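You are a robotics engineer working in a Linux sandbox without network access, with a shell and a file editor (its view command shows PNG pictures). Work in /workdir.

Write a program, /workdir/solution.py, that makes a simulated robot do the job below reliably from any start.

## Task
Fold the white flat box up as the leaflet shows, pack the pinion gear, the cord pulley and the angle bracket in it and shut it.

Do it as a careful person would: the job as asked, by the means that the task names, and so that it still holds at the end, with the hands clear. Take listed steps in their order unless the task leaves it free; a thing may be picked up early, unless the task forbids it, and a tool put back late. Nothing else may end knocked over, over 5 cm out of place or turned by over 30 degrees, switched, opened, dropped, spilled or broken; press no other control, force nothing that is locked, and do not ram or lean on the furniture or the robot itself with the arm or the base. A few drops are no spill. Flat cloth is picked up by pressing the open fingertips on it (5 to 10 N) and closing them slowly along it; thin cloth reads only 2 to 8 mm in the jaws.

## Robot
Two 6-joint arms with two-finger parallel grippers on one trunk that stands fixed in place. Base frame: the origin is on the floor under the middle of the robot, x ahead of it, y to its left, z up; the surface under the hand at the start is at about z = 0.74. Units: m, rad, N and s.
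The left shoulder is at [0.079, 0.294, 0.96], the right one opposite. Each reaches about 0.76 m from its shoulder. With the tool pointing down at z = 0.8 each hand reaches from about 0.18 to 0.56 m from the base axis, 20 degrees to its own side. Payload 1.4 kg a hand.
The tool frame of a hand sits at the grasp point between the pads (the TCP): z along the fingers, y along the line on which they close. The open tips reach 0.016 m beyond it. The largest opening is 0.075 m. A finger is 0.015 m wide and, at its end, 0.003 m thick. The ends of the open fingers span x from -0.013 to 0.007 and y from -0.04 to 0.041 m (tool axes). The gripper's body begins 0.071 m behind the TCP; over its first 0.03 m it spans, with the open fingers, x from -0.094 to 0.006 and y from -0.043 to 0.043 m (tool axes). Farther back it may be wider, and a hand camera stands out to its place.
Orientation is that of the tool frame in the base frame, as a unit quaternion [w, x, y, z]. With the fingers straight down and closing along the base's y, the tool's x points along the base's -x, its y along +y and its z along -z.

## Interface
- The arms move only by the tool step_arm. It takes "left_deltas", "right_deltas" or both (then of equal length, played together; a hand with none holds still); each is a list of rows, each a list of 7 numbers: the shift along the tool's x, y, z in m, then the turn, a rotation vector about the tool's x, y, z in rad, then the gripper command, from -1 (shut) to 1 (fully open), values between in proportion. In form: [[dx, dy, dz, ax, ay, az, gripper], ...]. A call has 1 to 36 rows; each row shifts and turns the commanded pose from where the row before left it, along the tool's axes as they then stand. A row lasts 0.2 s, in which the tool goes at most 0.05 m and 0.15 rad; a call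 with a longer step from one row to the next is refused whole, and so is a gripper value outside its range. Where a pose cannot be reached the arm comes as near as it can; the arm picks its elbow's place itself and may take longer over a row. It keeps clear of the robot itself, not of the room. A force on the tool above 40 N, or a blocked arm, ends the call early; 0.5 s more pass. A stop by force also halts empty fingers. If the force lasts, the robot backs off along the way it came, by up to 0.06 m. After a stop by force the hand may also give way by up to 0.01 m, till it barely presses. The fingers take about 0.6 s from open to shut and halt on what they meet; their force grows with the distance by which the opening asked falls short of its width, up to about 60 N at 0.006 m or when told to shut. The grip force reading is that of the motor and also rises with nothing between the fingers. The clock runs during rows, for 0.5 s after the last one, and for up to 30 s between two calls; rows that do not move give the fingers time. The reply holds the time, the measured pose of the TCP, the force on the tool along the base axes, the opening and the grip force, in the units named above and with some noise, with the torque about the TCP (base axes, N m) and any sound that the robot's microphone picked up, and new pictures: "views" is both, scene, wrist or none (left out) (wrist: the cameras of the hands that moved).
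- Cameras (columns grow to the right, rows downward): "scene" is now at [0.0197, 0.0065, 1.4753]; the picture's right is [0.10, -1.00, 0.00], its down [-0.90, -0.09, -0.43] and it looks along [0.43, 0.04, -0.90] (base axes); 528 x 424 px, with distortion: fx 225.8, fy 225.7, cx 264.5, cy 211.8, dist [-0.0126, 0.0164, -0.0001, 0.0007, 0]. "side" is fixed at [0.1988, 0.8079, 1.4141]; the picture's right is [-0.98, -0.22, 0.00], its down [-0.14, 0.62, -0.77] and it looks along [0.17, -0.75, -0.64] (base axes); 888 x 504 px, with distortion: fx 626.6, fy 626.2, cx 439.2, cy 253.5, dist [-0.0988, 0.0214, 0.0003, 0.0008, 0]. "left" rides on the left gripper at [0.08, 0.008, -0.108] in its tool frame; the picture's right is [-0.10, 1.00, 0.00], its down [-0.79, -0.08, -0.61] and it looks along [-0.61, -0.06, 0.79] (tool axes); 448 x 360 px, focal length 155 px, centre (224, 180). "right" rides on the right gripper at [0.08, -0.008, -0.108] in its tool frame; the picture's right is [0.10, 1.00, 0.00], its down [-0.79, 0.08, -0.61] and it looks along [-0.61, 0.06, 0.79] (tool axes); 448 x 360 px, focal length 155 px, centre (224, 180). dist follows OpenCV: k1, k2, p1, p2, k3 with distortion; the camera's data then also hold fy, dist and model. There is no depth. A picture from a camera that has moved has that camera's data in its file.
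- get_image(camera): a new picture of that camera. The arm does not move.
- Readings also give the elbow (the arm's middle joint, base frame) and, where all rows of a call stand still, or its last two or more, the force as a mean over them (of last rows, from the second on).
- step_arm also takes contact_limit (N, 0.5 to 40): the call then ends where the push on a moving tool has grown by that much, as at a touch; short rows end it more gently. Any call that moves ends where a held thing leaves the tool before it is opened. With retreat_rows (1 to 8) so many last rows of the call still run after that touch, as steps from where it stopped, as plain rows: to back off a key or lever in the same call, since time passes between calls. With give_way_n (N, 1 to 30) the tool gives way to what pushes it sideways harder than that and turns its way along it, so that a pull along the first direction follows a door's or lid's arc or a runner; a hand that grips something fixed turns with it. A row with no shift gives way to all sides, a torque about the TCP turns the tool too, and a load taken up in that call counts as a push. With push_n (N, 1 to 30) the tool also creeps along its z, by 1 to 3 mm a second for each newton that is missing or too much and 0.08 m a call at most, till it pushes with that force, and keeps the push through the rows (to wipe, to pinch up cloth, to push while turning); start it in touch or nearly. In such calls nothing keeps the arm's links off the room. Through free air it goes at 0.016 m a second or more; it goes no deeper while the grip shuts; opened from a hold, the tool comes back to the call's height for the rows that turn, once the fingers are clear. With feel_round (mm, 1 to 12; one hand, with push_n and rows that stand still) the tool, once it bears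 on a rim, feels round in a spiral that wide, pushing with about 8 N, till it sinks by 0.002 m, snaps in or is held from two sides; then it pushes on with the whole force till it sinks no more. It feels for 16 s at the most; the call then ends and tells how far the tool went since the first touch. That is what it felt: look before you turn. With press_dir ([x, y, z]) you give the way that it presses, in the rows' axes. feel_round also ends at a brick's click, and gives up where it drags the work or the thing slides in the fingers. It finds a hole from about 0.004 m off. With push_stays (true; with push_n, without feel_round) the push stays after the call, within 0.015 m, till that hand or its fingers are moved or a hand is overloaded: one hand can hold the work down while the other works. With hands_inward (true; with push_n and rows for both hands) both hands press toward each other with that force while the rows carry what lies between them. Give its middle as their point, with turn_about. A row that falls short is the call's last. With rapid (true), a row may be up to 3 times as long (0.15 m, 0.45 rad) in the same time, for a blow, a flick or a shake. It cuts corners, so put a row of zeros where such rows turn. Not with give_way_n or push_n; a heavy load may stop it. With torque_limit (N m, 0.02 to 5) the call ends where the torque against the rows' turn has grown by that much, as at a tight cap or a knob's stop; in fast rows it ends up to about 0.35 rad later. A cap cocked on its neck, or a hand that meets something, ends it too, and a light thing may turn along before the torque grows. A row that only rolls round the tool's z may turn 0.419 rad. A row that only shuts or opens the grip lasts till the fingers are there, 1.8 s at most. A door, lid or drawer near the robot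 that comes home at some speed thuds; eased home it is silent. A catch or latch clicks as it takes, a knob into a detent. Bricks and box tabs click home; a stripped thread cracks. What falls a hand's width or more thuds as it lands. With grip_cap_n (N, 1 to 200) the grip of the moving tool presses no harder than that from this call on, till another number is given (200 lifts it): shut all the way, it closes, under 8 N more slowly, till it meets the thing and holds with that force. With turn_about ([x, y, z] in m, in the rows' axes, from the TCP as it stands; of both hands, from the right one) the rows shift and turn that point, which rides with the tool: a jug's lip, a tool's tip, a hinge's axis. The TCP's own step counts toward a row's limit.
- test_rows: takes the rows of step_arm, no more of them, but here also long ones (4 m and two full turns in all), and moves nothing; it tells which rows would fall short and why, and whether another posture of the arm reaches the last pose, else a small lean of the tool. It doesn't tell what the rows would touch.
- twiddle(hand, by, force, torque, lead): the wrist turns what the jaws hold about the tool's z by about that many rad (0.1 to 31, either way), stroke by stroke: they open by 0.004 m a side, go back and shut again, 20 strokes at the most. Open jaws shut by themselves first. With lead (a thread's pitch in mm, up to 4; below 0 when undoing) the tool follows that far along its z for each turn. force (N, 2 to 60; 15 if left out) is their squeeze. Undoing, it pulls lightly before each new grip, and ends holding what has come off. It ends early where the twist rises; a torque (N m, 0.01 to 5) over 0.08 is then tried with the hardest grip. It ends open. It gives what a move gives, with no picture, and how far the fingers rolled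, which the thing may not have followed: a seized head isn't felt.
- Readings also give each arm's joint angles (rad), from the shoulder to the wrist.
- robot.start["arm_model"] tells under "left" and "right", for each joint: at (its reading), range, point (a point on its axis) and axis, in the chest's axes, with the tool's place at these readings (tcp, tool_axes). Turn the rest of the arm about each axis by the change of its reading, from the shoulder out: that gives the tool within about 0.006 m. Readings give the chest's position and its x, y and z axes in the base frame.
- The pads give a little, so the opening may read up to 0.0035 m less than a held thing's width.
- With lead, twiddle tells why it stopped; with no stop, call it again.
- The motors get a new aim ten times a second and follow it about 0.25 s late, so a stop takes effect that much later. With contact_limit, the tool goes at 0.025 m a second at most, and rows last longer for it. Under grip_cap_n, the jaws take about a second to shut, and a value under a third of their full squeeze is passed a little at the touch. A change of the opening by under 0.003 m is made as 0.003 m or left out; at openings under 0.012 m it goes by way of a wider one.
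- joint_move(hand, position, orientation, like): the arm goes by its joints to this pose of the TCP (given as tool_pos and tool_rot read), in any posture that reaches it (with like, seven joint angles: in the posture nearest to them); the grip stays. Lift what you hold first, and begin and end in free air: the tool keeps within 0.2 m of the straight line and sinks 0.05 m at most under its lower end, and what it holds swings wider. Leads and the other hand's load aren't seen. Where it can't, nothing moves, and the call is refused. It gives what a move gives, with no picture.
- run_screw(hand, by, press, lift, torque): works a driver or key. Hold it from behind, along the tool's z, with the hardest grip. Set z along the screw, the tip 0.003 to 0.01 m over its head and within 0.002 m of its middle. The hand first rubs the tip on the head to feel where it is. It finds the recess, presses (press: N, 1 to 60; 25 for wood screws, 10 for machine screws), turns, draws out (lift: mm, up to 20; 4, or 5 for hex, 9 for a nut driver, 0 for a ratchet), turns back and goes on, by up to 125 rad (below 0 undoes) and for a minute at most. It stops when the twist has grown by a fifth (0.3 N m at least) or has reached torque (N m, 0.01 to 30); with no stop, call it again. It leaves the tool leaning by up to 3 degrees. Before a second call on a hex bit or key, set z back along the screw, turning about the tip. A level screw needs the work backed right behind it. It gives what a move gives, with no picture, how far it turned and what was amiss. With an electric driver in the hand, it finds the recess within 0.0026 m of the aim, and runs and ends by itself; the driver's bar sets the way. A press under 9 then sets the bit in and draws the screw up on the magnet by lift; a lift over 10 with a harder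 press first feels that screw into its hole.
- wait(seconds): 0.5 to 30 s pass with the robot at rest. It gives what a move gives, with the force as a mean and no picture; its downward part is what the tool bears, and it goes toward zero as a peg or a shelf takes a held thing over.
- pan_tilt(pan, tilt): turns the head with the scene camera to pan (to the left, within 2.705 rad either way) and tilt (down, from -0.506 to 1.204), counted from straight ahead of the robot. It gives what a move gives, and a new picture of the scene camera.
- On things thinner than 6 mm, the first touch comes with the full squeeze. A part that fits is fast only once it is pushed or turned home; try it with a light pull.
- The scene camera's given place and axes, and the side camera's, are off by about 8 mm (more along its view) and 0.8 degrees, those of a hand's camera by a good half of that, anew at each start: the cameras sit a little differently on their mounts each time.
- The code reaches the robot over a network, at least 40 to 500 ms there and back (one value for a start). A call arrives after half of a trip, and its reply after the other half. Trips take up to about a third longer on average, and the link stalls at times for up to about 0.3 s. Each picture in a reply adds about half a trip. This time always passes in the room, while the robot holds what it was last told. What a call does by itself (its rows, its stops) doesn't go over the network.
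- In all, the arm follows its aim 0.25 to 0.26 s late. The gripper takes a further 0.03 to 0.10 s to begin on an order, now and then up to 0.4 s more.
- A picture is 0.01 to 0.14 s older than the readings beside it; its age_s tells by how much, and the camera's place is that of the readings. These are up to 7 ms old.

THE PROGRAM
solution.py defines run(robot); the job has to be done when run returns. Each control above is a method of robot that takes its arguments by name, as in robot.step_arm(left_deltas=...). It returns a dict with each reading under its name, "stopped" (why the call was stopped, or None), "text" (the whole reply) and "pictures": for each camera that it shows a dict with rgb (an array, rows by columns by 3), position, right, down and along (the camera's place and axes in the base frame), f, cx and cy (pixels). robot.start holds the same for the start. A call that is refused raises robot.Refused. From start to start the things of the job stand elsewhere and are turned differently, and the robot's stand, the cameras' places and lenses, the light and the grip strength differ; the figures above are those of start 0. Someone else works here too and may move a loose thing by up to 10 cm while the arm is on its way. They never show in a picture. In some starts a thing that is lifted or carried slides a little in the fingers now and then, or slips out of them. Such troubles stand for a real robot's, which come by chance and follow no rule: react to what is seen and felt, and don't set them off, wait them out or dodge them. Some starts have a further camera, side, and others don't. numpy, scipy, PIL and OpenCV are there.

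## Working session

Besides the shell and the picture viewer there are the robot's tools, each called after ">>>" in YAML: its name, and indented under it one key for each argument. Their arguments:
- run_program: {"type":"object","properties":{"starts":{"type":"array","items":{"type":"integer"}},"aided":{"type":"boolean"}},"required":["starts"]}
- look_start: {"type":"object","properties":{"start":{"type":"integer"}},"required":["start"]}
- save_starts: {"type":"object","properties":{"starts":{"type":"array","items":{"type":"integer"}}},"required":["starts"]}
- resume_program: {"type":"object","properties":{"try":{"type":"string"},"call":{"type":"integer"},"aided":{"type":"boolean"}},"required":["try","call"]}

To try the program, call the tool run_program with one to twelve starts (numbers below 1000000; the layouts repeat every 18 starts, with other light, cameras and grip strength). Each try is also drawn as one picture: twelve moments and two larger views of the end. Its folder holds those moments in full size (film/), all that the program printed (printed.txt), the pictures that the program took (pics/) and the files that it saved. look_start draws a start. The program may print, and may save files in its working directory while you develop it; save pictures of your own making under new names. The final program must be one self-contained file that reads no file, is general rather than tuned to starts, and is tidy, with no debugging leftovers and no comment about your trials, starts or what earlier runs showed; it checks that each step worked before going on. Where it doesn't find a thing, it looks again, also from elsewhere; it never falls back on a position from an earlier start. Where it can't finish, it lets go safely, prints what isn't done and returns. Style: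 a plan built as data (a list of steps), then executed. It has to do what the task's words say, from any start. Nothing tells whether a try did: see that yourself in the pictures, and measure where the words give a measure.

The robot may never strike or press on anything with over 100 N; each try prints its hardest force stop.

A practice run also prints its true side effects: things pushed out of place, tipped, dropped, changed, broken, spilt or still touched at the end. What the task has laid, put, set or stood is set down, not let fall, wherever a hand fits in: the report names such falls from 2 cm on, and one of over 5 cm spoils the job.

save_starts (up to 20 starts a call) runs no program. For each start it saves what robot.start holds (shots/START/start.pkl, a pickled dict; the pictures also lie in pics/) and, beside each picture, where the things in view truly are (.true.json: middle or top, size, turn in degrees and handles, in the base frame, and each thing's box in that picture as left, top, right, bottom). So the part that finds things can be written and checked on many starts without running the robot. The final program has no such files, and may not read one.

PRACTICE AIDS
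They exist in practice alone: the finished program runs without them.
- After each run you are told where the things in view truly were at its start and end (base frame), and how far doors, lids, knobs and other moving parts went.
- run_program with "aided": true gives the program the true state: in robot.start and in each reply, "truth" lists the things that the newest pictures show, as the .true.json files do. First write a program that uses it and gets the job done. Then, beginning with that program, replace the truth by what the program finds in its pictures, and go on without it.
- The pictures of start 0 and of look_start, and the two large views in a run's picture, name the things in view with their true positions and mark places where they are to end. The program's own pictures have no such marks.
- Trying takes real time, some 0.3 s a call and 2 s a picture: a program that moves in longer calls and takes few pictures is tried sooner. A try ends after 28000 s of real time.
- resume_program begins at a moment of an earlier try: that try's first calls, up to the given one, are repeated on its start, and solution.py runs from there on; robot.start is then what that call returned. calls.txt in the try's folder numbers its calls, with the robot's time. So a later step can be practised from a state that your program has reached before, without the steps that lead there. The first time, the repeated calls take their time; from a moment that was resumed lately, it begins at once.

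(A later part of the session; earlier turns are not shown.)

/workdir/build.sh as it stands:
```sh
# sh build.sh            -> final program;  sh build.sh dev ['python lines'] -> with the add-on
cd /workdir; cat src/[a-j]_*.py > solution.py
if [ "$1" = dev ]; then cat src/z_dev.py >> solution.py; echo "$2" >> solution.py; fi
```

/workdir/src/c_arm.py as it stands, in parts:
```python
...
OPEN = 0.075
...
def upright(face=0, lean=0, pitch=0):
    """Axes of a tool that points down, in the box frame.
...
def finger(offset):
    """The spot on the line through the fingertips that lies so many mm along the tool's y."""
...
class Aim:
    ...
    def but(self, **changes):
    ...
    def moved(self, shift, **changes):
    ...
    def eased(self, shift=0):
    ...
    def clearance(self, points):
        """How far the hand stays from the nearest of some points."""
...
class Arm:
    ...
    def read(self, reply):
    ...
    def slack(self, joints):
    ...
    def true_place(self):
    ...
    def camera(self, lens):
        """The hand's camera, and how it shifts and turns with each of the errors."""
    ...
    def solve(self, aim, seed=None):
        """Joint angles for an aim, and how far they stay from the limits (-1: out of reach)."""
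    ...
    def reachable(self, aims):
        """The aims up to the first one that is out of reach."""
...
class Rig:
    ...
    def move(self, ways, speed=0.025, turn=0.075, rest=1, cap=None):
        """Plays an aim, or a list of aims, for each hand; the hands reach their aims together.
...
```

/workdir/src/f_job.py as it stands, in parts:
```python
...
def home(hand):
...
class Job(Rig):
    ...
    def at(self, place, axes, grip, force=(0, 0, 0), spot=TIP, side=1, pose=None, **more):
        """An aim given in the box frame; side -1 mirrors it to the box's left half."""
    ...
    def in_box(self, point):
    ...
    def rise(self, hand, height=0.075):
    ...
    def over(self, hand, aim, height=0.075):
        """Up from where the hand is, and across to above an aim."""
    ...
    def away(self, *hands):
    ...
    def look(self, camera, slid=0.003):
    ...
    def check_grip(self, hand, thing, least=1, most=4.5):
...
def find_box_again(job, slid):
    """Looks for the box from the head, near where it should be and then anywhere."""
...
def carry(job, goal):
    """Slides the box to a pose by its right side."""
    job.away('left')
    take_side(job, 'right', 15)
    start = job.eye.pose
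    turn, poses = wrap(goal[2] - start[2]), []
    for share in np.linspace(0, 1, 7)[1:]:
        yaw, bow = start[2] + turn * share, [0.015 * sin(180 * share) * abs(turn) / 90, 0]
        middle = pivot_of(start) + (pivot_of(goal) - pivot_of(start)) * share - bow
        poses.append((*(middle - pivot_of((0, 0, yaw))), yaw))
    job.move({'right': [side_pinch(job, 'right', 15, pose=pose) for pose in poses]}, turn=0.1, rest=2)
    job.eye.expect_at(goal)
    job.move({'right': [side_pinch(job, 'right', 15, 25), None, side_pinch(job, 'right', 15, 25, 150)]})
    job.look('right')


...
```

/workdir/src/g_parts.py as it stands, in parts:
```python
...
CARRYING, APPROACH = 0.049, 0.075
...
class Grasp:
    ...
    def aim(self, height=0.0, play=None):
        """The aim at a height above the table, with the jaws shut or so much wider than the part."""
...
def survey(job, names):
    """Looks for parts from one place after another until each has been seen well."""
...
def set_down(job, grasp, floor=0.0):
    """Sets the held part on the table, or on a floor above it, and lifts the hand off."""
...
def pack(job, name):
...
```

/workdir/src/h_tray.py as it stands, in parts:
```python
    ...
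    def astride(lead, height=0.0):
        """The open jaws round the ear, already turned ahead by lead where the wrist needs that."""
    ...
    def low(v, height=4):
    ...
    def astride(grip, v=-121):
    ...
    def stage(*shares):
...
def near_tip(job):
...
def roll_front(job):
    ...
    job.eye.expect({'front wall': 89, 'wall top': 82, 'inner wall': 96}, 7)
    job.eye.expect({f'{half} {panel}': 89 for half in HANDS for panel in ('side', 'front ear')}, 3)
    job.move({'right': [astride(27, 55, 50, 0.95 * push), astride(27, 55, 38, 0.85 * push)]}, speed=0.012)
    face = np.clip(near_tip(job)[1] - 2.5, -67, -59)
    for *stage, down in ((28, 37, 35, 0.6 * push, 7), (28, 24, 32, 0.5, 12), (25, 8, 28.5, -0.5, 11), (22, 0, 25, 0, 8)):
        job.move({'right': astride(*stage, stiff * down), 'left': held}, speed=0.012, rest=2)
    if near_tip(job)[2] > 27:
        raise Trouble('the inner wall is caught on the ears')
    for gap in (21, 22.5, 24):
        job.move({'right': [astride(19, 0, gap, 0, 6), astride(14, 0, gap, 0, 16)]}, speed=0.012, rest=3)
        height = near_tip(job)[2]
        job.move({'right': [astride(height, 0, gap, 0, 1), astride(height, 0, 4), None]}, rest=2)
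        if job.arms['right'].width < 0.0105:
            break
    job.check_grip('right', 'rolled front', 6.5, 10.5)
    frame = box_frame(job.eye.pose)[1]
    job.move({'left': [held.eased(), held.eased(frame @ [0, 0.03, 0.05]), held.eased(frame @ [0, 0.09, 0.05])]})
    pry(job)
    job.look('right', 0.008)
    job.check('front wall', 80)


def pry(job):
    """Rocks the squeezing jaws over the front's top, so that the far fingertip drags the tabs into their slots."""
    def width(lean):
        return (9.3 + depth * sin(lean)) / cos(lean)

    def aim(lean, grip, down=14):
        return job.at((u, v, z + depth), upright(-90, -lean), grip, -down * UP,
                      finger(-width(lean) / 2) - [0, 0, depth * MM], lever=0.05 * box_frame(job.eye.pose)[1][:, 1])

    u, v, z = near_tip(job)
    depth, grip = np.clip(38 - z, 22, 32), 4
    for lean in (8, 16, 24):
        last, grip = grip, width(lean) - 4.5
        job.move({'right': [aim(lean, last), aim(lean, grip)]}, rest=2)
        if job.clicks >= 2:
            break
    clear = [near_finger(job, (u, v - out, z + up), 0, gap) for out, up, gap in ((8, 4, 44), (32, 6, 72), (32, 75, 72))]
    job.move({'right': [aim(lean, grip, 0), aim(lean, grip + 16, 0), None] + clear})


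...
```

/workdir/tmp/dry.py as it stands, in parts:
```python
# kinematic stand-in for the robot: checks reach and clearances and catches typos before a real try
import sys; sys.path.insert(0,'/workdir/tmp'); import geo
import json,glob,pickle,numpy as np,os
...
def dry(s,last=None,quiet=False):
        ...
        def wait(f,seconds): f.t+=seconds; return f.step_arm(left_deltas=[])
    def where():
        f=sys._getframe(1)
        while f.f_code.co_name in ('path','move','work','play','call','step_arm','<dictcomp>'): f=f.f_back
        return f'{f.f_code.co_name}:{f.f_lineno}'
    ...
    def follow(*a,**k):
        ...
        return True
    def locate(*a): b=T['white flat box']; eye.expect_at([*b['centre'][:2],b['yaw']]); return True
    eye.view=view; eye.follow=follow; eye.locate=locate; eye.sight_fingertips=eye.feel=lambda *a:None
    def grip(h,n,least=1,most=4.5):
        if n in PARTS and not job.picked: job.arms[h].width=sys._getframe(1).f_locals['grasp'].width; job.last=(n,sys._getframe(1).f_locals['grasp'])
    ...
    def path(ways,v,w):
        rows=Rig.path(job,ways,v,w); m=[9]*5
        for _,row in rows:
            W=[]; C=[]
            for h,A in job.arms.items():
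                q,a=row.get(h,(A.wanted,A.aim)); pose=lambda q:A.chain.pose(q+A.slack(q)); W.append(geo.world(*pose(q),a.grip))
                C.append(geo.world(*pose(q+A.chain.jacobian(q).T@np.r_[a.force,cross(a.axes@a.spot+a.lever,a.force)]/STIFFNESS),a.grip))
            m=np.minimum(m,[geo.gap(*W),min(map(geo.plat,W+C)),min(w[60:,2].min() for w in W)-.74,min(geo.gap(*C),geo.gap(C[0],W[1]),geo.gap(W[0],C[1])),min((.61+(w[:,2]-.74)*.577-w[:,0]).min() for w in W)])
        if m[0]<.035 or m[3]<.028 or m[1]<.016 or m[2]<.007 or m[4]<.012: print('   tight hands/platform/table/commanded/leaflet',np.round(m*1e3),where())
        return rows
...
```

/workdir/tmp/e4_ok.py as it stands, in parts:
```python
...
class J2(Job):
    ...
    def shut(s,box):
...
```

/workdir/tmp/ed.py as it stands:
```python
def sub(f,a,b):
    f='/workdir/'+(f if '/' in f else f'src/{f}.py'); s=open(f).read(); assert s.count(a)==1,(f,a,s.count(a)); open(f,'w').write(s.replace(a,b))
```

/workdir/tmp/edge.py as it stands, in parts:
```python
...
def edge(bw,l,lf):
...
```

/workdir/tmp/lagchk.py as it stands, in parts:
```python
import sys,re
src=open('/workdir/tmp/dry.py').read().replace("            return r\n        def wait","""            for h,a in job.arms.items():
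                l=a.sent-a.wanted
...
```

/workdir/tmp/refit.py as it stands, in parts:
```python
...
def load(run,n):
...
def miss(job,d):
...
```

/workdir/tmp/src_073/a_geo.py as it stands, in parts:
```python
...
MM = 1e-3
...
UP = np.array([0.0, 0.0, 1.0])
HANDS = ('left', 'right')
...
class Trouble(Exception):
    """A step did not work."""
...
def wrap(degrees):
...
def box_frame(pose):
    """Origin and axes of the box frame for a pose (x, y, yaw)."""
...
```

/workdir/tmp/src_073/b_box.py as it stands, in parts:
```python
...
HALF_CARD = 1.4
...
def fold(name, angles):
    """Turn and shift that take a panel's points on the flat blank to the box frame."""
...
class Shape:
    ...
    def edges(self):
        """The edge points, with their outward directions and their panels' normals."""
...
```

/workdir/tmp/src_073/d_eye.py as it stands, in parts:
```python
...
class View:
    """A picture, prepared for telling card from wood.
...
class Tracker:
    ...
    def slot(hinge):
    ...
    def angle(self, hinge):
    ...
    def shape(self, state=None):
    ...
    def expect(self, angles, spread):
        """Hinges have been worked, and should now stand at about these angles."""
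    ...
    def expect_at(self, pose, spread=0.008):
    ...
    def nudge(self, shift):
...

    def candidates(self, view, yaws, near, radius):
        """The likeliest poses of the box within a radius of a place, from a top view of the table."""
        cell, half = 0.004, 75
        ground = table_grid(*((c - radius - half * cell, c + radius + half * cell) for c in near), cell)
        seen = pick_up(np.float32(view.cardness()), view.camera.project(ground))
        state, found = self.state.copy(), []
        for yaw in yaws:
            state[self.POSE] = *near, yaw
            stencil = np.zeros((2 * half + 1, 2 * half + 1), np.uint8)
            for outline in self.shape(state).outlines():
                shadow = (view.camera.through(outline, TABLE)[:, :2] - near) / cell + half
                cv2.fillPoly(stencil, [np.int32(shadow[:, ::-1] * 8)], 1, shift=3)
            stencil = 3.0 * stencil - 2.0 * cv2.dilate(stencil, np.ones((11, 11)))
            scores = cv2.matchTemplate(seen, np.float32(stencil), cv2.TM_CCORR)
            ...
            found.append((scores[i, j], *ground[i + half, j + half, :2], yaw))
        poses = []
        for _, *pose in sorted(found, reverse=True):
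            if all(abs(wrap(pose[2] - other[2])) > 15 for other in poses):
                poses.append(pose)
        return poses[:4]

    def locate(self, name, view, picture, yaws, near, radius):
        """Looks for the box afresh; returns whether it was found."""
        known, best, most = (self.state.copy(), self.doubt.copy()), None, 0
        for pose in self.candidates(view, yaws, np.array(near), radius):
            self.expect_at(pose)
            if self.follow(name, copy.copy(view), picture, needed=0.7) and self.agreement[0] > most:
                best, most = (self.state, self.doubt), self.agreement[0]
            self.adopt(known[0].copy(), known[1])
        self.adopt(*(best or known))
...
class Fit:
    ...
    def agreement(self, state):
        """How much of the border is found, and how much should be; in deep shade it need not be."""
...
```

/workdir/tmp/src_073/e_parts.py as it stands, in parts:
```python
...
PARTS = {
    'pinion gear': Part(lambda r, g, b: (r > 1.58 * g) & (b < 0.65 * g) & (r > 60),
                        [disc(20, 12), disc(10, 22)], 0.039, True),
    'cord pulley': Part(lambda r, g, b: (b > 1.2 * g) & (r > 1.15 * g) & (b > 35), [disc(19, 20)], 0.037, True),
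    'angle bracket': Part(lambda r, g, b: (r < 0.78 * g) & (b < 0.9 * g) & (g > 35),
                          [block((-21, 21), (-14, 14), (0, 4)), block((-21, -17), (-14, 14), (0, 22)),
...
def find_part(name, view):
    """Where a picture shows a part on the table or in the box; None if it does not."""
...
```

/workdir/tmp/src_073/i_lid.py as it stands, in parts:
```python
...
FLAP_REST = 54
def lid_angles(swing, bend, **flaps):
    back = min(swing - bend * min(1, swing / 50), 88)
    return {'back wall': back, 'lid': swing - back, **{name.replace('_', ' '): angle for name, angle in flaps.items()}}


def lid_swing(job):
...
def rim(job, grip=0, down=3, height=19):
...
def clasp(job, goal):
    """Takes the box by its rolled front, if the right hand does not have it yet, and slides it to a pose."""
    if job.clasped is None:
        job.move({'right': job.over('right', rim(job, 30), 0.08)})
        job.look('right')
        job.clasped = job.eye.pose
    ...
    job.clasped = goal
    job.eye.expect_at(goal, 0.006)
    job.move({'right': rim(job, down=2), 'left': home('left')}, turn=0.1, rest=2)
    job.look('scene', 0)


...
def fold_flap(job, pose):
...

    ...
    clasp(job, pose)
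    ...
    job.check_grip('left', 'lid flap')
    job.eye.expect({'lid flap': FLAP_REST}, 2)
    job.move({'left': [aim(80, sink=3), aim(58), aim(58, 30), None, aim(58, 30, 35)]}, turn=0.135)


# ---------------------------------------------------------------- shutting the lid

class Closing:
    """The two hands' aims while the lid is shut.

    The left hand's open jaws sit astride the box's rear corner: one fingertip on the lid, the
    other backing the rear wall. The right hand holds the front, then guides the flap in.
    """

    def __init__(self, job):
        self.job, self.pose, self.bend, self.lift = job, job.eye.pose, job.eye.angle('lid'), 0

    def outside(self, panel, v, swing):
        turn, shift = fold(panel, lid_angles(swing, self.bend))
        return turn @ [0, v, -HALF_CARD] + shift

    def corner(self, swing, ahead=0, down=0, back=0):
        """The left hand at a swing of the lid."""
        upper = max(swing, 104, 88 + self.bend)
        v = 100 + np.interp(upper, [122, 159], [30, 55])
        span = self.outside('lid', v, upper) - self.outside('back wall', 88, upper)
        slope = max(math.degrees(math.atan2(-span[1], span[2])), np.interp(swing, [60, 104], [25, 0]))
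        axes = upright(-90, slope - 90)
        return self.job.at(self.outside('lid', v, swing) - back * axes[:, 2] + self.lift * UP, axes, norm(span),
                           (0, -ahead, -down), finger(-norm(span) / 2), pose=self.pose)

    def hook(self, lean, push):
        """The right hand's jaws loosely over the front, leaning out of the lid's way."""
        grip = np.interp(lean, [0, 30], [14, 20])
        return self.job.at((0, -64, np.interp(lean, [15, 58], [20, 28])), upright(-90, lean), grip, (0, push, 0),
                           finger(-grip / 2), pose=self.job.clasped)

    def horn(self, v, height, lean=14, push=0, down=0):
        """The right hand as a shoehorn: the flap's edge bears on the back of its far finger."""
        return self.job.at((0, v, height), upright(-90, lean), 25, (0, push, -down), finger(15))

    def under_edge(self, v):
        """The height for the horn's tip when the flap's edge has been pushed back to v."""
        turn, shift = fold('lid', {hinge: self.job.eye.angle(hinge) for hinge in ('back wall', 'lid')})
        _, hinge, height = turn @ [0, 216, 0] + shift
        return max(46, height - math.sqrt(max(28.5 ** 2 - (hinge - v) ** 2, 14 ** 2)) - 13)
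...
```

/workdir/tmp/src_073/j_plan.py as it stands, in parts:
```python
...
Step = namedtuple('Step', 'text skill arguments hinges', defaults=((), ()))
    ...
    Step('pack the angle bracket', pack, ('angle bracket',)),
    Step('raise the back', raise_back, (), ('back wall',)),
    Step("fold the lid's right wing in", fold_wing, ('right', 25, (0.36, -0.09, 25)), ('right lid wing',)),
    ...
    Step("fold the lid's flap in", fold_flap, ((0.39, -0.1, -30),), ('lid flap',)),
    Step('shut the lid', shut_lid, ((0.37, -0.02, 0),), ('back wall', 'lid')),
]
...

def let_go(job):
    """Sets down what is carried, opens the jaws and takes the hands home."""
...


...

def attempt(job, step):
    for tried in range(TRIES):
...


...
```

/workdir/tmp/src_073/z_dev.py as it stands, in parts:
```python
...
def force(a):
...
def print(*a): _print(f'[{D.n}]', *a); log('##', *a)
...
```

```bash
cd /workdir; cat > tmp/p2.py <<'E'
import sys; sys.path.insert(0,'/workdir/tmp')
from ed import sub
sub('h_tray','''    for gap in (21, 22.5, 24):
        job.move({'right': [astride(19, 0, gap, 0, 6), astride(14, 0, gap, 0, 16)]}, speed=0.012, rest=3)
        height = near_tip(job)[2]
        job.move({'right': [astride(height, 0, gap, 0, 1), astride(height, 0, 4), None]}, rest=2)
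        if job.arms['right'].width < 0.0105:
            break
    job.check_grip('right', 'rolled front', 6.5, 10.5)
''','''    squeeze_front(job, astride)
''')
sub('h_tray','''def pry(job):''','''def squeeze_front(job, astride):
    """Slides the jaws down the roll until they can squeeze it flat; their tips should end clear of the base."""
    def squeezed(gap):
        height = near_tip(job)[2]
        job.move({'right': [astride(height, 0, gap, 0, 1), astride(height, 0, 4), None]}, rest=2)
        return job.arms['right'].width < 0.0105

    for gap in (21, 22.5, 24, 25):
        job.move({'right': [astride(19, 0, gap, 0, 6), astride(14, 0, gap, 0, 16)]}, speed=0.012, rest=3)
        if squeezed(gap):
            if near_tip(job)[2] > 10 or gap > 24:
                break
            loose = astride(near_tip(job)[2], 0, 19)
            job.move({'right': [loose, None, astride(9, 0, 19, 0, -2), astride(11.5, 0, 19)]}, rest=2)
            if squeezed(19):
                break
    job.check_grip('right', 'rolled front', 6.5, 10.5)


def pry(job):''')

s=open('/workdir/src/i_lid.py').read()
s=s[:s.index('# ---------------------------------------------------------------- shutting the lid')]+'''# ---------------------------------------------------------------- shutting the lid

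POISED = 153
SHUT = {'back wall': 86, 'lid': 94, 'lid flap': 85}
SPRUNG = [{'back wall': 50, 'lid': bend, 'lid flap': FLAP_REST + 5} for bend in (6, 20, 35, 50)]


class Closing:
    """The two hands' aims while the lid is shut.

    The left hand's shut fingertips push on the lid, reach mm from its hinge, aiming lead
    degrees ahead of it. The right hand holds the front, then guides the flap in.
    """

    def __init__(self, job):
        self.job, self.pose, self.bend = job, job.eye.pose, job.eye.angle('lid')
        self.reach, self.lead = 46, 0

    def thumb(self, swing, moment=0, inward=0, back=0):
        """The left hand at a swing, with a moment (N mm) about the lid's hinge and a push toward that hinge."""
        turn, shift = fold('lid', lid_angles(swing + self.lead, self.bend))
        axes = upright(-90, np.interp(swing, [50, 104, 138, 152], [-68, -74, -42, -20]))
        return self.job.at(turn @ [0, 100 + self.reach, -HALF_CARD] + shift - back * axes[:, 2], axes, 0,
                           turn @ [0, -inward, min(moment / self.reach, 19)], pose=self.pose)

    def hook(self, lean, push):
        """The right hand's jaws loosely over the front, leaning out of the lid's way."""
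        grip = np.interp(lean, [0, 30], [14, 20])
        return self.job.at((0, -64, np.interp(lean, [0, 15], [24, 31])), upright(-90, lean), grip, (0, push, 0),
                           finger(-grip / 2), pose=self.job.clasped)

    def horn(self, v, height, lean=14, push=0, down=0):
        """The right hand as a shoehorn: the flap's edge bears on the back of its far finger."""
        return self.job.at((0, v, height), upright(-90, lean), 36, (0, push, -down), finger(20.5))

    def under_edge(self, v):
        """The height for the horn's tip when the flap's edge has been pushed back to v."""
        turn, shift = fold('lid', {hinge: self.job.eye.angle(hinge) for hinge in ('back wall', 'lid')})
        _, hinge, height = turn @ [0, 216, 0] + shift
        return max(46, height - math.sqrt(max(28.5 ** 2 - (hinge - v) ** 2, 14 ** 2)) - 13)

    def tip(self, hand):
        return self.job.in_box(self.job.arms[hand].true_place())

    def felt_swing(self, place=None):
        """The swing of a lid that touches the left fingertips, or another place, with the back wall upright."""
        _, v, height = self.tip('left') if place is None else self.job.in_box(place)
        return 180 - math.degrees(math.atan2(height - 40.3, 62.5 - v))

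    def poise(self, swing, moment, inward):
        """Aims afresh at the poised lid, from the box's place and the lid's swing as they are now known."""
        _, v, height = self.tip('left')
        self.pose, self.reach = self.job.eye.pose, np.clip(math.hypot(62.5 - v, height - 40), 30, 62)
        self.lead = np.clip(self.felt_swing(self.job.arms['left'].aim.place) - swing, -8, 10)
        return self.thumb(POISED, moment, inward)


def lower_lid(job, hands):
    """Swings the lid down until its wings are inside the sides and its flap is over the front."""
    def ahead(aim):
        return -aim.force @ box_frame(hands.pose)[1][:, 1]

    def swing(stages, right):
        way = [hands.thumb(*stage) for stage in stages if stage[0] > first + 5 or stage is stages[-1]]
        job.move({'left': way, 'right': [right(ahead(aim)) for aim in way]}, rest=2)
        return ahead(way[-1])

    first = lid_swing(job)
    job.move({'left': [hands.thumb(first - 3, back=125).moved(0.01 * UP, free=True), hands.thumb(first - 3, back=50),
                       hands.thumb(first - 3, back=8), hands.thumb(first + 3, 25)]})
    shares = np.interp([78, 92, 100, 109], [first, max(first + 25, 109)], [0, 1]) if first > 62 else [0.4, 0.6, 0.83, 1]
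    push = swing([(angle, 240 * share, 1.7 * share) for angle, share in zip((78, 92, 100, 109), shares)],
                 lambda push: rim(job).but(force=hands.hook(0, 0.7 * push).force - 2 * UP))
    job.move({'right': [hands.hook(lean, 0.85 * push) for lean in (0, 15, 35, 58)]}, turn=0.1)
    swing([(122, 240, 1.6), (138, 235, 0.6), (148, 220, 0.5), (POISED, 205, 0.6), (POISED, 190, 0.7)],
          lambda push: hands.hook(58, push - 0.6))
    for _ in range(3):
        job.eye.nudge(box_frame(job.eye.pose)[1][:2, 1] * (hands.tip('right')[1] + 64) * MM)
        if hands.felt_swing() > 147:
            break
        job.move({'left': hands.poise(hands.felt_swing(), 200, 0.6), 'right': hands.hook(58, 2)}, rest=3)
    else:
        raise Trouble('the lid does not come down')
    hook = hands.hook(58, 0)
    job.clasped = None
    job.move({'right': [hook.moved(0.002 * UP - 0.035 * hook.axes[:, 2]), hands.horn(-95, 58), hands.horn(-82, 60)]}, turn=0.13)


def poise_lid(job, hands):
    """Measures the lid's swing, and corrects it until there is room for the horn under the flap's edge."""
    for _ in range(4):
        job.eye.expect({'back wall': 90.5}, 1)
        job.eye.expect({'lid': hands.felt_swing() - 90.5, 'lid flap': FLAP_REST}, 4)
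        job.look('right', 0.005)
        poised = hands.poise(lid_swing(job), 190, 0.7)
        if abs(lid_swing(job) - POISED) < 4.5:
            job.eye.expect({'lid': POISED - job.eye.angle('back wall')}, 2)
            return
        job.move({'left': poised}, rest=3)
    raise Trouble('the lid does not stay just over the front')


def tuck_flap(job, hands):
    """Bends the flap back with the horn, slides both in behind the front and draws the horn out."""
    def both(*stages):
        job.move({'left': [hands.thumb(*left) for left, _ in stages],
                  'right': [hands.horn(*right) for _, right in stages]}, speed=0.012, rest=2)

    both(*(((POISED, moment, inward), (v, hands.under_edge(v), 14, push))
           for moment, inward, v, push in ((190, 0.7, -80, 0), (190, 0.7, -69, 0.3), (225, 0.4, -62, 2), (260, -0.1, -55, 3.3),
                                           (290, -0.7, -47, 4.5))))
    both(((158, 340, -1), (-47, 42, 23, 4.8, 0.5)), ((166, 450, -1.2), (-44, 29, 30, 4.5, 0.5)))
    if hands.tip('right')[2] > 36:
        raise Trouble('the flap does not go in')
    both(((170, 780, -0.5), (-45, 28, 30, 3.5)))
    both(((171, 800, 0), (-53, 42, 32, 1.5, -3)), ((173, 760, 0), (-64, 58, 32, 0, -1)), ((176, 700, 0), (-85, 66, 14)))


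def find_lid(job):
    """Looks from the head how the lid stands with the hands off it; the parts show unless it is shut."""
    job.away()
    view, picture = job.eye.view('scene')
    stands = SPRUNG if any(find_part(name, view) for name in PARTS) else [SHUT]
    x, y, yaw = job.eye.pose
    if not job.eye.locate('scene', view, picture, yaw + np.arange(-30, 31, 5), (x, y), 0.14, stands):
        raise Trouble('the box is not as it should be')


def shut_lid(job, pose):
    if lid_swing(job) > 173:
        return
    clasp(job, pose)
    hands = Closing(job)
    lower_lid(job, hands)
    poise_lid(job, hands)
    tuck_flap(job, hands)
    job.move({'left': hands.thumb(180, 850)}, rest=3)
    job.wait(5)
    job.move({'left': [hands.thumb(179), hands.thumb(179, back=50)]})
    find_lid(job)
    if lid_swing(job) < 173:
        raise Trouble('the lid does not stay shut')


'''
open('/workdir/src/i_lid.py','w').write(s)
sub('i_lid','min(1, swing / 50), 88)','min(1, swing / 50), 90)')
sub('i_lid','''    if job.clasped is None:
        job.move({'right': job.over''','''    job.away('left')
    if job.clasped is None:
        job.move({'right': job.over''')
sub('i_lid','''    job.eye.expect_at(goal, 0.006)
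    job.move({'right': rim(job, down=2), 'left': home('left')}, turn=0.1, rest=2)
''','''    job.eye.expect_at(goal, 0.002)
    job.move({'right': rim(job, down=2)}, turn=0.1, rest=2)
    job.eye.nudge((job.arms['right'].true_place() - rim(job).place)[:2])
''')
sub('i_lid','''    job.eye.expect({'lid flap': FLAP_REST}, 2)
    job.move({'left': [aim(80, sink=3), aim(58), aim(58, 30), None, aim(58, 30, 35)]}, turn=0.135)
''','''    job.move({'left': [aim(80, sink=3), aim(58), aim(58, 30), None, aim(58, 30, 35), aim(58, 30, 35).moved(0.03 * UP)]}, turn=0.135)
    job.eye.expect({'back wall': job.eye.angle('back wall') - 3, 'lid flap': FLAP_REST}, 3)
''')
sub('d_eye','''    def candidates(self, view, yaws, near, radius):
        """The likeliest poses of the box within a radius of a place, from a top view of the table."""''',
'''    def candidates(self, view, yaws, near, radius, angles):
        """The likeliest poses, with their scores, of the box within a radius of a place, from a top view of the table."""''')
sub('d_eye','''        for yaw in yaws:
            state[self.POSE]''','''        state[[self.slot(hinge) for hinge in angles]] = list(angles.values())
        for yaw in yaws:
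            state[self.POSE]''')
sub('d_eye','''        poses = []
        for _, *pose in sorted(found, reverse=True):
            if all(abs(wrap(pose[2] - other[2])) > 15 for other in poses):
                poses.append(pose)
        return poses[:4]

    def locate(self, name, view, picture, yaws, near, radius):
        """Looks for the box afresh; returns whether it was found."""
        known, best, most = (self.state.copy(), self.doubt.copy()), None, 0
        for pose in self.candidates(view, yaws, np.array(near), radius):
            self.expect_at(pose)
            if self.follow(name, copy.copy(view), picture, needed=0.7) and self.agreement[0] > most:
                best, most = (self.state, self.doubt), self.agreement[0]
''','''        best = []
        for score, *pose in sorted(found, reverse=True):
            if all(abs(wrap(pose[2] - other[2])) > 15 for _, other, _ in best):
                best.append((score, pose, angles))
        return best

    def locate(self, name, view, picture, yaws, near, radius, stands=({},)):
        """Looks for the box afresh, with its hinges as in one of the stands; returns whether it was found."""
        known, best, most = (self.state.copy(), self.doubt.copy()), None, 0
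        guesses = [guess for angles in stands for guess in self.candidates(view, yaws, np.array(near), radius, angles)]
        for _, pose, angles in sorted(guesses, key=lambda guess: -guess[0])[:4]:
            self.expect_at(pose)
            self.expect(angles, 6)
            if self.follow(name, copy.copy(view), picture, needed=0.7) and 2 * self.agreement[0] - self.agreement[1] > most:
                best, most = (self.state, self.doubt), 2 * self.agreement[0] - self.agreement[1]
''')
# ---- plan
sub('j_plan','''    Step('raise the back',''','''    Step('see that all parts are in the box', check_contents),
    Step('raise the back',''')
sub('j_plan',"((0.37, -0.02, 0),), ('back wall', 'lid')),","((0.37, -0.02, 0),)),")
s=open('/workdir/src/j_plan.py').read()
a,b=s.index('def let_go'),s.index('def attempt')
s=s[:a]+'''def withdraw(job, hand):
    """Opens a hand's jaws and draws it back along its fingers."""
    arm = job.arms[hand]
    loose = arm.aim.eased().but(grip=min(OPEN, arm.width + 0.016))
    back = [loose.moved(-depth * loose.axes[:, 2], grip=OPEN) for depth in (0.02, 0.045) if loose.place[2] < 0.92]
    job.move({hand: [arm.aim.eased(), loose, loose] + arm.reachable(back)}, cap=200)


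def let_go(job):
    """Puts back what is carried and takes the hands home; the one that pins the box goes last."""
    grasp = job.picked
    if grasp and job.arms[grasp.hand].width > 0.012:
        job.move({grasp.hand: [job.rise(grasp.hand, CARRYING + 0.002), grasp.aim(CARRYING)]})
        set_down(job, grasp)
    job.picked = job.clasped = None
    for hand in sorted(HANDS[::-1], key=lambda hand: -job.arms[hand].aim.force[2]):
        with contextlib.suppress(Trouble):
            withdraw(job, hand)
    for hand in sorted(HANDS, key=lambda hand: -job.arms[hand].aim.place[2]):
        with contextlib.suppress(Trouble):
            job.away(hand)
    job.away()


def recover(job, step):
    """Lets go and looks afresh at the box, above all at the hinges that the step works."""
    let_go(job)
    job.parts = {}
    if step.skill is shut_lid:
        find_lid(job)
    elif step.skill is not find_box:
        job.eye.expect({hinge: job.eye.angle(hinge) for hinge in step.hinges}, 40)
        find_box_again(job, 0.01)


'''+s[b:]
open('/workdir/src/j_plan.py','w').write(s)
s=open('/workdir/src/g_parts.py').read().rstrip()+'''


def check_contents(job):
    """Looks at all parts again, and packs any that is no longer in the box."""
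    survey(job, PARTS)
    for name in PARTS:
        pack(job, name)


'''
open('/workdir/src/g_parts.py','w').write(s)
E
python3 tmp/p2.py
cat > tmp/p3.py <<'E'
import sys; sys.path.insert(0,'/workdir/tmp')
from ed import sub
sub('tmp/dry.py',"        if m[0]<.035","""        for h in ways:
            A=job.arms[h]; e=eye.shape().edges()[0]; e=e[e[:,2]>.748]; goals=ways[h]
            c=[(a.but(place=A.chain.pose(q+A.slack(q))[0],spot=np.zeros(3),axes=A.chain.pose(q+A.slack(q))[1]).clearance(e),i) for i,r in rows for q,a in [r[h]] if len(e) and i<len(goals) and goals[i] and goals[i].free]
            if c and min(c)[0]<.014: print('   near box',h,round(min(c)[0]*1e3),where())
        if m[0]<.035""")
sub('tmp/dry.py',"""    def locate(*a): b=""","""    def locate(*a):
        if len(a)>6: eye.expect(SHUT,1); return True
        b=""")
sub('tmp/dry.py',"'step_arm','<dictcomp>')","'step_arm','<dictcomp>','away','both','swing')")
E
python3 tmp/p3.py; AGAIN=1 python3 tmp/dry.py 17
```

```text
find the flat box 2s 1 calls 1 pics
learn the arms' errors 24s 8 calls 8 pics
   pinion gear: left face -15 pitch 0 w39 -> 0.320 0.360 face 0
set the pinion gear aside 38s 14 calls 13 pics
   tight hands/platform/table/commanded/leaflet [527. 154.  37. 527.  -4.] pick:1435
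   tight hands/platform/table/commanded/leaflet [526.  38.  54. 526.  10.] carry_over:1448
   cord pulley: right face 0 pitch -12 w37 -> 0.320 -0.360 face 0
set the cord pulley aside 54s 21 calls 15 pics
   angle bracket: right face 7 pitch 0 w28 -> 0.420 -0.360 face 0
set the angle bracket aside 66s 27 calls 17 pics
bring the box before the robot 79s 31 calls 19 pics
refine the arms' errors 98s 38 calls 26 pics
   near box right 6 stand_side:1572
stand the right side up 143s 50 calls 31 pics
   near box left 6 stand_side:1572
stand the left side up 188s 62 calls 36 pics
turn the right ears in 248s 77 calls 41 pics
turn the left ears in 308s 92 calls 46 pics
   near box right 4 get_under_front:1666
   tight hands/platform/table/commanded/leaflet [ 36.  64.  24.  21. 168.] sweep:1652
   tight hands/platform/table/commanded/leaflet [ 39.  64.  24.  26. 168.] crease_top:1703
crease the front wall's top 362s 113 calls 51 pics
crease the front wall's foot 377s 119 calls 54 pics
   near box right 11 stand_front:1750
roll the front over the ears 408s 132 calls 56 pics
press the tabs into their slots 420s 135 calls 58 pics
   pinion gear: left face 0 pitch 0 w39 -> 0.318 -0.024 face 0
pack the pinion gear 435s 141 calls 61 pics
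   cord pulley: right face 0 pitch 0 w37 -> 0.356 0.008 face 0
pack the cord pulley 452s 148 calls 64 pics
   angle bracket: right face 0 pitch 0 w28 -> 0.400 -0.030 face 0
pack the angle bracket 467s 154 calls 67 pics
see that all parts are in the box 470s 155 calls 70 pics
raise the back 497s 165 calls 73 pics
fold the lid's right wing in 523s 172 calls 76 pics
fold the lid's left wing in 556s 180 calls 79 pics
   near box left 10 fold_flap:1944
fold the lid's flap in 574s 186 calls 80 pics
shut the lid 618s 201 calls 83 pics
again 621s 203 calls 83 pics
shut the lid 666s 220 calls 87 pics
17 ok 666
```

```bash
cd /workdir; cat > tmp/p4.py <<'E'
import sys; sys.path.insert(0,'/workdir/tmp')
from ed import sub
sub('h_tray','(3, -74), upright(-90, -38), 22,','(3, -73.5), upright(-90, -42), 22,')
sub('h_tray',"job.over('right', low(-156), 0.05) + [low(-156, 12)]","job.over('right', low(-156)) + [low(-156, 12)]")
E
python3 tmp/p4.py; cat > tmp/t_lid.py <<'E'
import sys; sys.argv=['x']; __name__='m'
exec(open('/workdir/tmp/refit.py').read())
import time
def test(job,view,pic,d,tag,T=None):
    job.away=lambda *a:None; job.eye.view=lambda n:(view,pic); t=time.time()
    seen=[n for n in PARTS if find_part(n,view)]
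    try: find_lid(job); ok='ok'
    except Trouble: ok='TROUBLE'
    T=T or d['T']
    print(tag,ok,len(seen),miss(job,d),np.round(job.eye.agreement),{h:(round(job.eye.angle(h)),round(T[h]['now'])) for h in('back wall','lid','lid flap')},round(time.time()-t,1))
for run,ns in (('073_start0',(329,336)),('073_start3',(287,277,293)),('073_start2',(320,301)),('073_start12',(284,)),('073_start13',(311,))):
    for n in ns:
        job,d,pic,view=load(run,n); test(job,view,pic,d,f'{run} {n}')
for run,n in (('073_start3',310),('073_start12',299),('073_start13',326)):
    job,d,_,_=load(run,n); f=sorted(glob.glob(f'/workdir/runs/{run}/pics/*_scene.json'))[-1]; pic=dict(json.load(open(f)),rgb=cv2.imread(f[:-4]+'png')[:,:,::-1].copy())
    for h in HANDS: job.arms[h].joints=job.arms[h].sent=job.arms[h].wanted=job.arms[h].solve(home(h))[0]
    view=View(pic['rgb'],job.eye.camera('scene',pic)[0],job); test(job,view,pic,d,f'{run} end')
E
python3 tmp/t_lid.py; python3 tmp/dry.py 17 | grep -v 'calls'
```

```text
073_start0 329 ok 3 [-9.9 -0.4  0.9] [66. 70.] {'back wall': (50, 64), 'lid': (35, 34), 'lid flap': (61, 65)} 0.4
073_start0 336 ok 3 [-9.1  0.2  0.1] [68. 70.] {'back wall': (54, 50), 'lid': (29, 34), 'lid flap': (62, 65)} 0.4
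073_start3 287 ok 3 [-2.5 -4.3 -1.3] [71. 86.] {'back wall': (50, 50), 'lid': (20, 20), 'lid flap': (53, 54)} 0.4
073_start3 277 ok 3 [-1.3 -4.2 -1.3] [25. 81.] {'back wall': (40, 41), 'lid': (0, 1), 'lid flap': (58, 54)} 0.4
073_start3 293 ok 3 [-1.6 -4.4 -1. ] [49. 69.] {'back wall': (50, 50), 'lid': (20, 20), 'lid flap': (54, 54)} 0.4
073_start2 320 ok 0 [-8.4 -1.9  0.7] [80. 80.] {'back wall': (85, 86), 'lid': (95, 92), 'lid flap': (85, 86)} 0.2
073_start2 301 ok 3 [-9.  -0.4 -0.2] [26. 78.] {'back wall': (39, 41), 'lid': (1, 1), 'lid flap': (56, 54)} 0.4
073_start12 284 ok 3 [-1.8 -4.1 -0.1] [20. 67.] {'back wall': (42, 41), 'lid': (2, 3), 'lid flap': (57, 52)} 0.4
073_start13 311 ok 3 [ 0.7 -8.1 -0.6] [27. 86.] {'back wall': (43, 42), 'lid': (1, 1), 'lid flap': (59, 54)} 0.4
073_start3 end ok 0 [-2.9 -4.1 -0.7] [62. 73.] {'back wall': (87, 86), 'lid': (94, 94), 'lid flap': (85, 84)} 0.2
073_start12 end ok 0 [-2.2 -3.8 -0.4] [52. 59.] {'back wall': (86, 86), 'lid': (92, 94), 'lid flap': (85, 85)} 0.2
073_start13 end ok 0 [-0.  -9.2 -1. ] [71. 71.] {'back wall': (85, 86), 'lid': (97, 94), 'lid flap': (85, 85)} 0.2
   pinion gear: left face -15 pitch 0 w39 -> 0.320 0.360 face 0
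   tight hands/platform/table/commanded/leaflet [527. 154.  37. 527.  -4.] pick:1435
   tight hands/platform/table/commanded/leaflet [526.  38.  54. 526.  10.] carry_over:1448
   cord pulley: right face 0 pitch -12 w37 -> 0.320 -0.360 face 0
   angle bracket: right face 7 pitch 0 w28 -> 0.420 -0.360 face 0
   near box right 6 stand_side:1572
   near box left 6 stand_side:1572
   near box right 11 stand_front:1750
   pinion gear: left face 0 pitch 0 w39 -> 0.318 -0.024 face 0
   cord pulley: right face 0 pitch 0 w37 -> 0.356 0.008 face 0
   angle bracket: right face 0 pitch 0 w28 -> 0.400 -0.030 face 0
   near box left 10 fold_flap:1944
17 ok 618
```

```bash
cd /workdir; (python3 tmp/dry.py all 24 0 > tmp/d0.txt 2>&1 &); python3 tmp/dry.py all 24 1 > tmp/d1.txt 2>&1; sleep 20; cat tmp/d0.txt tmp/d1.txt | grep -v 'face\|stand_side:\|stand_front:\|fold_flap:' | cut -c1-150; sh build.sh dev 'TRIES=3'; python3 -c "import solution"
```

```text
0 ok 622
2 ok 632
4 ok 618
6 ok 623
8 ok 604
10 ok 627
12 ok 618
14 ok 619
16 ok 617
1 ok 618
3 ok 619
5 ok 618
7 ok 618
9 ok 603
11 ok 620
13 ok 606
15 ok 616
   tight hands/platform/table/commanded/leaflet [527. 154.  37. 527.  -4.] pick:1435
   tight hands/platform/table/commanded/leaflet [526.  38.  54. 526.  10.] carry_over:1448
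17 ok 618
```

>>> run_program:
  starts: [22,24,28,29,32,33,34,19,23,25,27,35]
  aided: true

```text
start 22: the program ran to its end; ended at 803 s after 303 calls; force stops 0; side effects: none; picture: runs/074_start22/film.png
truly, at the start (base frame, m): white flat box middle [0.367, 0.046, 0.741], turned -106.0 degrees; pinion gear middle [0.262, 0.26, 0.751], turned 154.0 degrees; white flat box inside top [0.368, 0.045, 0.743], turned -106.0 degrees; cord pulley middle [0.373, -0.184, 0.75], turned 93.0 degrees; angle bracket middle [0.271, -0.148, 0.751], turned 12.0 degrees; white flat box left front ear middle [0.318, 0.169, 0.741], turned to 0.0 degrees (shut 90.0, open 0.0); white flat box left side middle [0.396, 0.147, 0.741], turned to 0.0 degrees (shut 90.0, open 0.0); white flat box front wall middle [0.289, 0.068, 0.741], turned to -0.0 degrees (shut 90.0, open 0.0); white flat box left back ear middle [0.473, 0.124, 0.741], turned to 0.0 degrees (shut 90.0, open 0.0); white flat box wall top middle [0.268, 0.075, 0.741], turned to -0.0 degrees (shut 90.0, open 0.0); white flat box inner wall middle [0.247, 0.081, 0.741], turned to 0.0 degrees (shut 90.0, open 0.0); white flat box back wall middle [0.445, 0.023, 0.741], turned to -0.0 degrees (shut 90.0, open 0.0); white flat box right front ear middle [0.259, -0.032, 0.741], turned to 0.0 degrees (shut 90.0, open 0.0); white flat box right side middle [0.337, -0.055, 0.741], turned to 0.0 degrees (shut 90.0, open 0.0); white flat box left lid wing middle [0.547, 0.092, 0.741], turned to 0.0 degrees (shut 90.0, open 0.0); white flat box right back ear middle [0.414, -0.078, 0.741], turned to 0.0 degrees (shut 90.0, open 0.0)
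truly, at the end (base frame, m): white flat box middle [0.381, -0.029, 0.741], turned -1.0 degrees; pinion gear middle [0.329, -0.024, 0.754], turned -146.0 degrees; white flat box inside top [0.381, -0.028, 0.743], turned -1.0 degrees; cord pulley middle [0.375, 0.001, 0.753], turned 79.0 degrees; angle bracket middle [0.42, -0.037, 0.754], turned -1.0 degrees; white flat box wall top middle [0.38, -0.089, 0.779], turned to 86.9 degrees (shut 90.0, open 0.0); white flat box left front ear middle [0.316, -0.088, 0.76], turned to 89.5 degrees (shut 90.0, open 0.0); white flat box front wall middle [0.379, -0.092, 0.76], turned to 89.2 degrees (shut 90.0, open 0.0); white flat box inner wall middle [0.38, -0.085, 0.761], turned to 92.4 degrees (shut 90.0, open 0.0); white flat box lid flap middle [0.38, -0.08, 0.759], turned to 82.2 degrees (shut 90.0, open 0.0); white flat box right front ear middle [0.443, -0.09, 0.76], turned to 89.5 degrees (shut 90.0, open 0.0); white flat box left back ear middle [0.316, 0.031, 0.76], turned to 89.2 degrees (shut 90.0, open 0.0); white flat box back wall middle [0.382, 0.035, 0.76], turned to 86.2 degrees (shut 90.0, open 0.0); white flat box left side middle [0.294, -0.028, 0.76], turned to 89.8 degrees (shut 90.0, open 0.0); white flat box left lid wing middle [0.299, -0.022, 0.762], turned to 90.5 degrees (shut 90.0, open 0.0); white flat box lid middle [0.381, -0.022, 0.776], turned to 96.4 degrees (shut 90.0, open 0.0)
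truly, parts that move: white flat box left front ear turns from 90 (shut) to 0 (open) degrees: 0 at the start, -17.6 to 148.9 on the way, 89.5 at the end; white flat box left side turns from 90 (shut) to 0 (open) degrees: 0 at the start, 0 to 142.1 on the way, 89.8 at the end; white flat box front wall turns from 90 (shut) to 0 (open) degrees: -0 at the start, -0 to 90.7 on the way, 89.2 at the end; white flat box left back ear turns from 90 (shut) to 0 (open) degrees: 0 at the start, -17.6 to 144.1 on the way, 89.2 at the end; white flat box wall top turns from 90 (shut) to 0 (open) degrees: -0 at the start, -0 to 98.5 on the way, 86.9 at the end; white flat box inner wall turns from 90 (shut) to 0 (open) degrees: 0 at the start, 0 to 110.8 on the way, 92.4 at the end; white flat box back wall turns from 90 (shut) to 0 (open) degrees: -0 at the start, -4.2 to 90.8 on the way, 86.2 at the end; white flat box right front ear turns from 90 (shut) to 0 (open) degrees: 0 at the start, -26.9 to 149 on the way, 89.5 at the end
[302] The box is folded, packed and shut.

start 24: the program ran to its end; ended at 725 s after 331 calls; force stops 1, the hardest at 40 N; side effects: none; picture: runs/074_start24/film.png
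truly, at the start (base frame, m): white flat box middle [0.321, 0.126, 0.741], turned -94.0 degrees; pinion gear middle [0.254, 0.312, 0.751], turned 0.0 degrees; white flat box inside top [0.323, 0.126, 0.743], turned -94.0 degrees; cord pulley middle [0.334, -0.133, 0.75], turned -103.0 degrees; angle bracket middle [0.203, -0.077, 0.751], turned -107.0 degrees; white flat box left side middle [0.329, 0.231, 0.741], turned to 0.0 degrees (shut 90.0, open 0.0); white flat box left back ear middle [0.409, 0.225, 0.741], turned to 0.0 degrees (shut 90.0, open 0.0); white flat box left front ear middle [0.247, 0.237, 0.741], turned to 0.0 degrees (shut 90.0, open 0.0); white flat box right front ear middle [0.232, 0.027, 0.741], turned to 0.0 degrees (shut 90.0, open 0.0); white flat box right side middle [0.314, 0.021, 0.741], turned to 0.0 degrees (shut 90.0, open 0.0); white flat box left lid wing middle [0.488, 0.21, 0.741], turned to 0.0 degrees (shut 90.0, open 0.0); white flat box back wall middle [0.402, 0.12, 0.741], turned to -0.0 degrees (shut 90.0, open 0.0); white flat box front wall middle [0.24, 0.132, 0.741], turned to -0.0 degrees (shut 90.0, open 0.0); white flat box right back ear middle [0.394, 0.016, 0.741], turned to 0.0 degrees (shut 90.0, open 0.0); white flat box wall top middle [0.219, 0.133, 0.741], turned to -0.0 degrees (shut 90.0, open 0.0); white flat box lid middle [0.478, 0.115, 0.741], turned to -0.0 degrees (shut 90.0, open 0.0)
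truly, at the end (base frame, m): white flat box middle [0.363, -0.048, 0.741], turned -1.0 degrees; pinion gear middle [0.308, -0.08, 0.754], turned -62.0 degrees; white flat box inside top [0.363, -0.047, 0.743], turned -1.0 degrees; cord pulley middle [0.351, -0.078, 0.753], turned -125.0 degrees; angle bracket middle [0.396, -0.085, 0.754], turned 8.0 degrees; white flat box wall top middle [0.362, -0.108, 0.779], turned to 86.0 degrees (shut 90.0, open 0.0); white flat box left front ear middle [0.298, -0.106, 0.76], turned to 89.4 degrees (shut 90.0, open 0.0); white flat box front wall middle [0.362, -0.111, 0.76], turned to 89.1 degrees (shut 90.0, open 0.0); white flat box inner wall middle [0.362, -0.104, 0.761], turned to 92.9 degrees (shut 90.0, open 0.0); white flat box right front ear middle [0.426, -0.109, 0.76], turned to 89.4 degrees (shut 90.0, open 0.0); white flat box lid middle [0.364, 0.027, 0.827], turned to 48.1 degrees (shut 90.0, open 0.0); white flat box left lid wing middle [0.283, 0.015, 0.828], turned to 91.3 degrees (shut 90.0, open 0.0); white flat box lid flap middle [0.364, 0.003, 0.887], turned to 66.4 degrees (shut 90.0, open 0.0); white flat box left side middle [0.276, -0.047, 0.76], turned to 88.7 degrees (shut 90.0, open 0.0); white flat box left back ear middle [0.299, 0.014, 0.76], turned to 86.1 degrees (shut 90.0, open 0.0); white flat box back wall middle [0.364, 0.026, 0.756], turned to 52.2 degrees (shut 90.0, open 0.0)
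truly, parts that move: white flat box left side turns from 90 (shut) to 0 (open) degrees: 0 at the start, 0 to 146.7 on the way, 88.7 at the end; white flat box left back ear turns from 90 (shut) to 0 (open) degrees: 0 at the start, -29.8 to 144.7 on the way, 86.1 at the end; white flat box left front ear turns from 90 (shut) to 0 (open) degrees: 0 at the start, -29.8 to 149.7 on the way, 89.4 at the end; white flat box right front ear turns from 90 (shut) to 0 (open) degrees: 0 at the start, -31.3 to 147.3 on the way, 89.4 at the end; white flat box right side turns from 90 (shut) to 0 (open) degrees: 0 at the start, 0 to 147.1 on the way, 88.7 at the end; white flat box left lid wing turns from 90 (shut) to 0 (open) degrees: 0 at the start, 0 to 153.1 on the way, 91.3 at the end; white flat box back wall turns from 90 (shut) to 0 (open) degrees: -0 at the start, -2.4 to 90.8 on the way, 52.2 at the end; white flat box front wall turns from 90 (shut) to 0 (open) degrees: -0 at the start, -0.1 to 90.7 on the way, 89.1 at the end
[291] Could not shut the lid: the box is not as it should be
[319] Could not shut the lid: the lid does not stay shut
[327] Could not shut the lid: an arm was stopped in row 4 (right hand): the force on the tool passed its limit at 40 N (the readings are from after the stop); the commanded pose is now the measured one
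[327] Not done: shut the lid.

start 28: the program ran to its end; ended at 97 s after 58 calls; force stops 0; side effects: none; picture: runs/074_start28/film.png
truly, at the start (base frame, m): white flat box middle [0.445, -0.141, 0.741], turned -3.0 degrees; pinion gear middle [0.307, 0.138, 0.751], turned 80.0 degrees; white flat box inside top [0.445, -0.14, 0.743], turned -3.0 degrees; cord pulley middle [0.304, -0.295, 0.75], turned 50.0 degrees; angle bracket middle [0.47, -0.345, 0.751], turned -133.0 degrees; white flat box left front ear middle [0.335, -0.217, 0.741], turned to 0.0 degrees (shut 90.0, open 0.0); white flat box left back ear middle [0.345, -0.055, 0.741], turned to 0.0 degrees (shut 90.0, open 0.0); white flat box left lid wing middle [0.359, 0.024, 0.741], turned to 0.0 degrees (shut 90.0, open 0.0); white flat box left side middle [0.34, -0.135, 0.741], turned to 0.0 degrees (shut 90.0, open 0.0); white flat box inner wall middle [0.437, -0.266, 0.741], turned to 0.0 degrees (shut 90.0, open 0.0); white flat box wall top middle [0.439, -0.244, 0.741], turned to -0.0 degrees (shut 90.0, open 0.0); white flat box front wall middle [0.44, -0.222, 0.741], turned to -0.0 degrees (shut 90.0, open 0.0); white flat box lid middle [0.454, 0.016, 0.741], turned to -0.0 degrees (shut 90.0, open 0.0); white flat box back wall middle [0.45, -0.06, 0.741], turned to -0.0 degrees (shut 90.0, open 0.0); white flat box lid flap middle [0.459, 0.087, 0.741], turned to 0.0 degrees (shut 90.0, open 0.0); white flat box right front ear middle [0.545, -0.229, 0.741], turned to 0.0 degrees (shut 90.0, open 0.0)
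truly, at the end (base frame, m): white flat box middle [0.445, -0.141, 0.741], turned -3.0 degrees; pinion gear middle [0.307, 0.138, 0.751], turned 80.0 degrees; white flat box inside top [0.445, -0.14, 0.743], turned -3.0 degrees; cord pulley middle [0.304, -0.295, 0.75], turned 50.0 degrees; angle bracket middle [0.47, -0.345, 0.751], turned -133.0 degrees; white flat box left front ear middle [0.335, -0.217, 0.741], turned to 0.0 degrees (shut 90.0, open 0.0); white flat box inner wall middle [0.437, -0.266, 0.741], turned to 0.0 degrees (shut 90.0, open 0.0); white flat box wall top middle [0.439, -0.244, 0.741], turned to -0.0 degrees (shut 90.0, open 0.0); white flat box front wall middle [0.44, -0.222, 0.741], turned to -0.0 degrees (shut 90.0, open 0.0); white flat box left side middle [0.34, -0.135, 0.741], turned to 0.0 degrees (shut 90.0, open 0.0); white flat box left back ear middle [0.345, -0.055, 0.741], turned to 0.0 degrees (shut 90.0, open 0.0); white flat box lid flap middle [0.459, 0.087, 0.741], turned to 0.0 degrees (shut 90.0, open 0.0); white flat box right front ear middle [0.545, -0.229, 0.741], turned to 0.0 degrees (shut 90.0, open 0.0); white flat box left lid wing middle [0.359, 0.024, 0.741], turned to 0.0 degrees (shut 90.0, open 0.0); white flat box back wall middle [0.45, -0.06, 0.741], turned to -0.0 degrees (shut 90.0, open 0.0); white flat box right side middle [0.55, -0.147, 0.741], turned to 0.0 degrees (shut 90.0, open 0.0)
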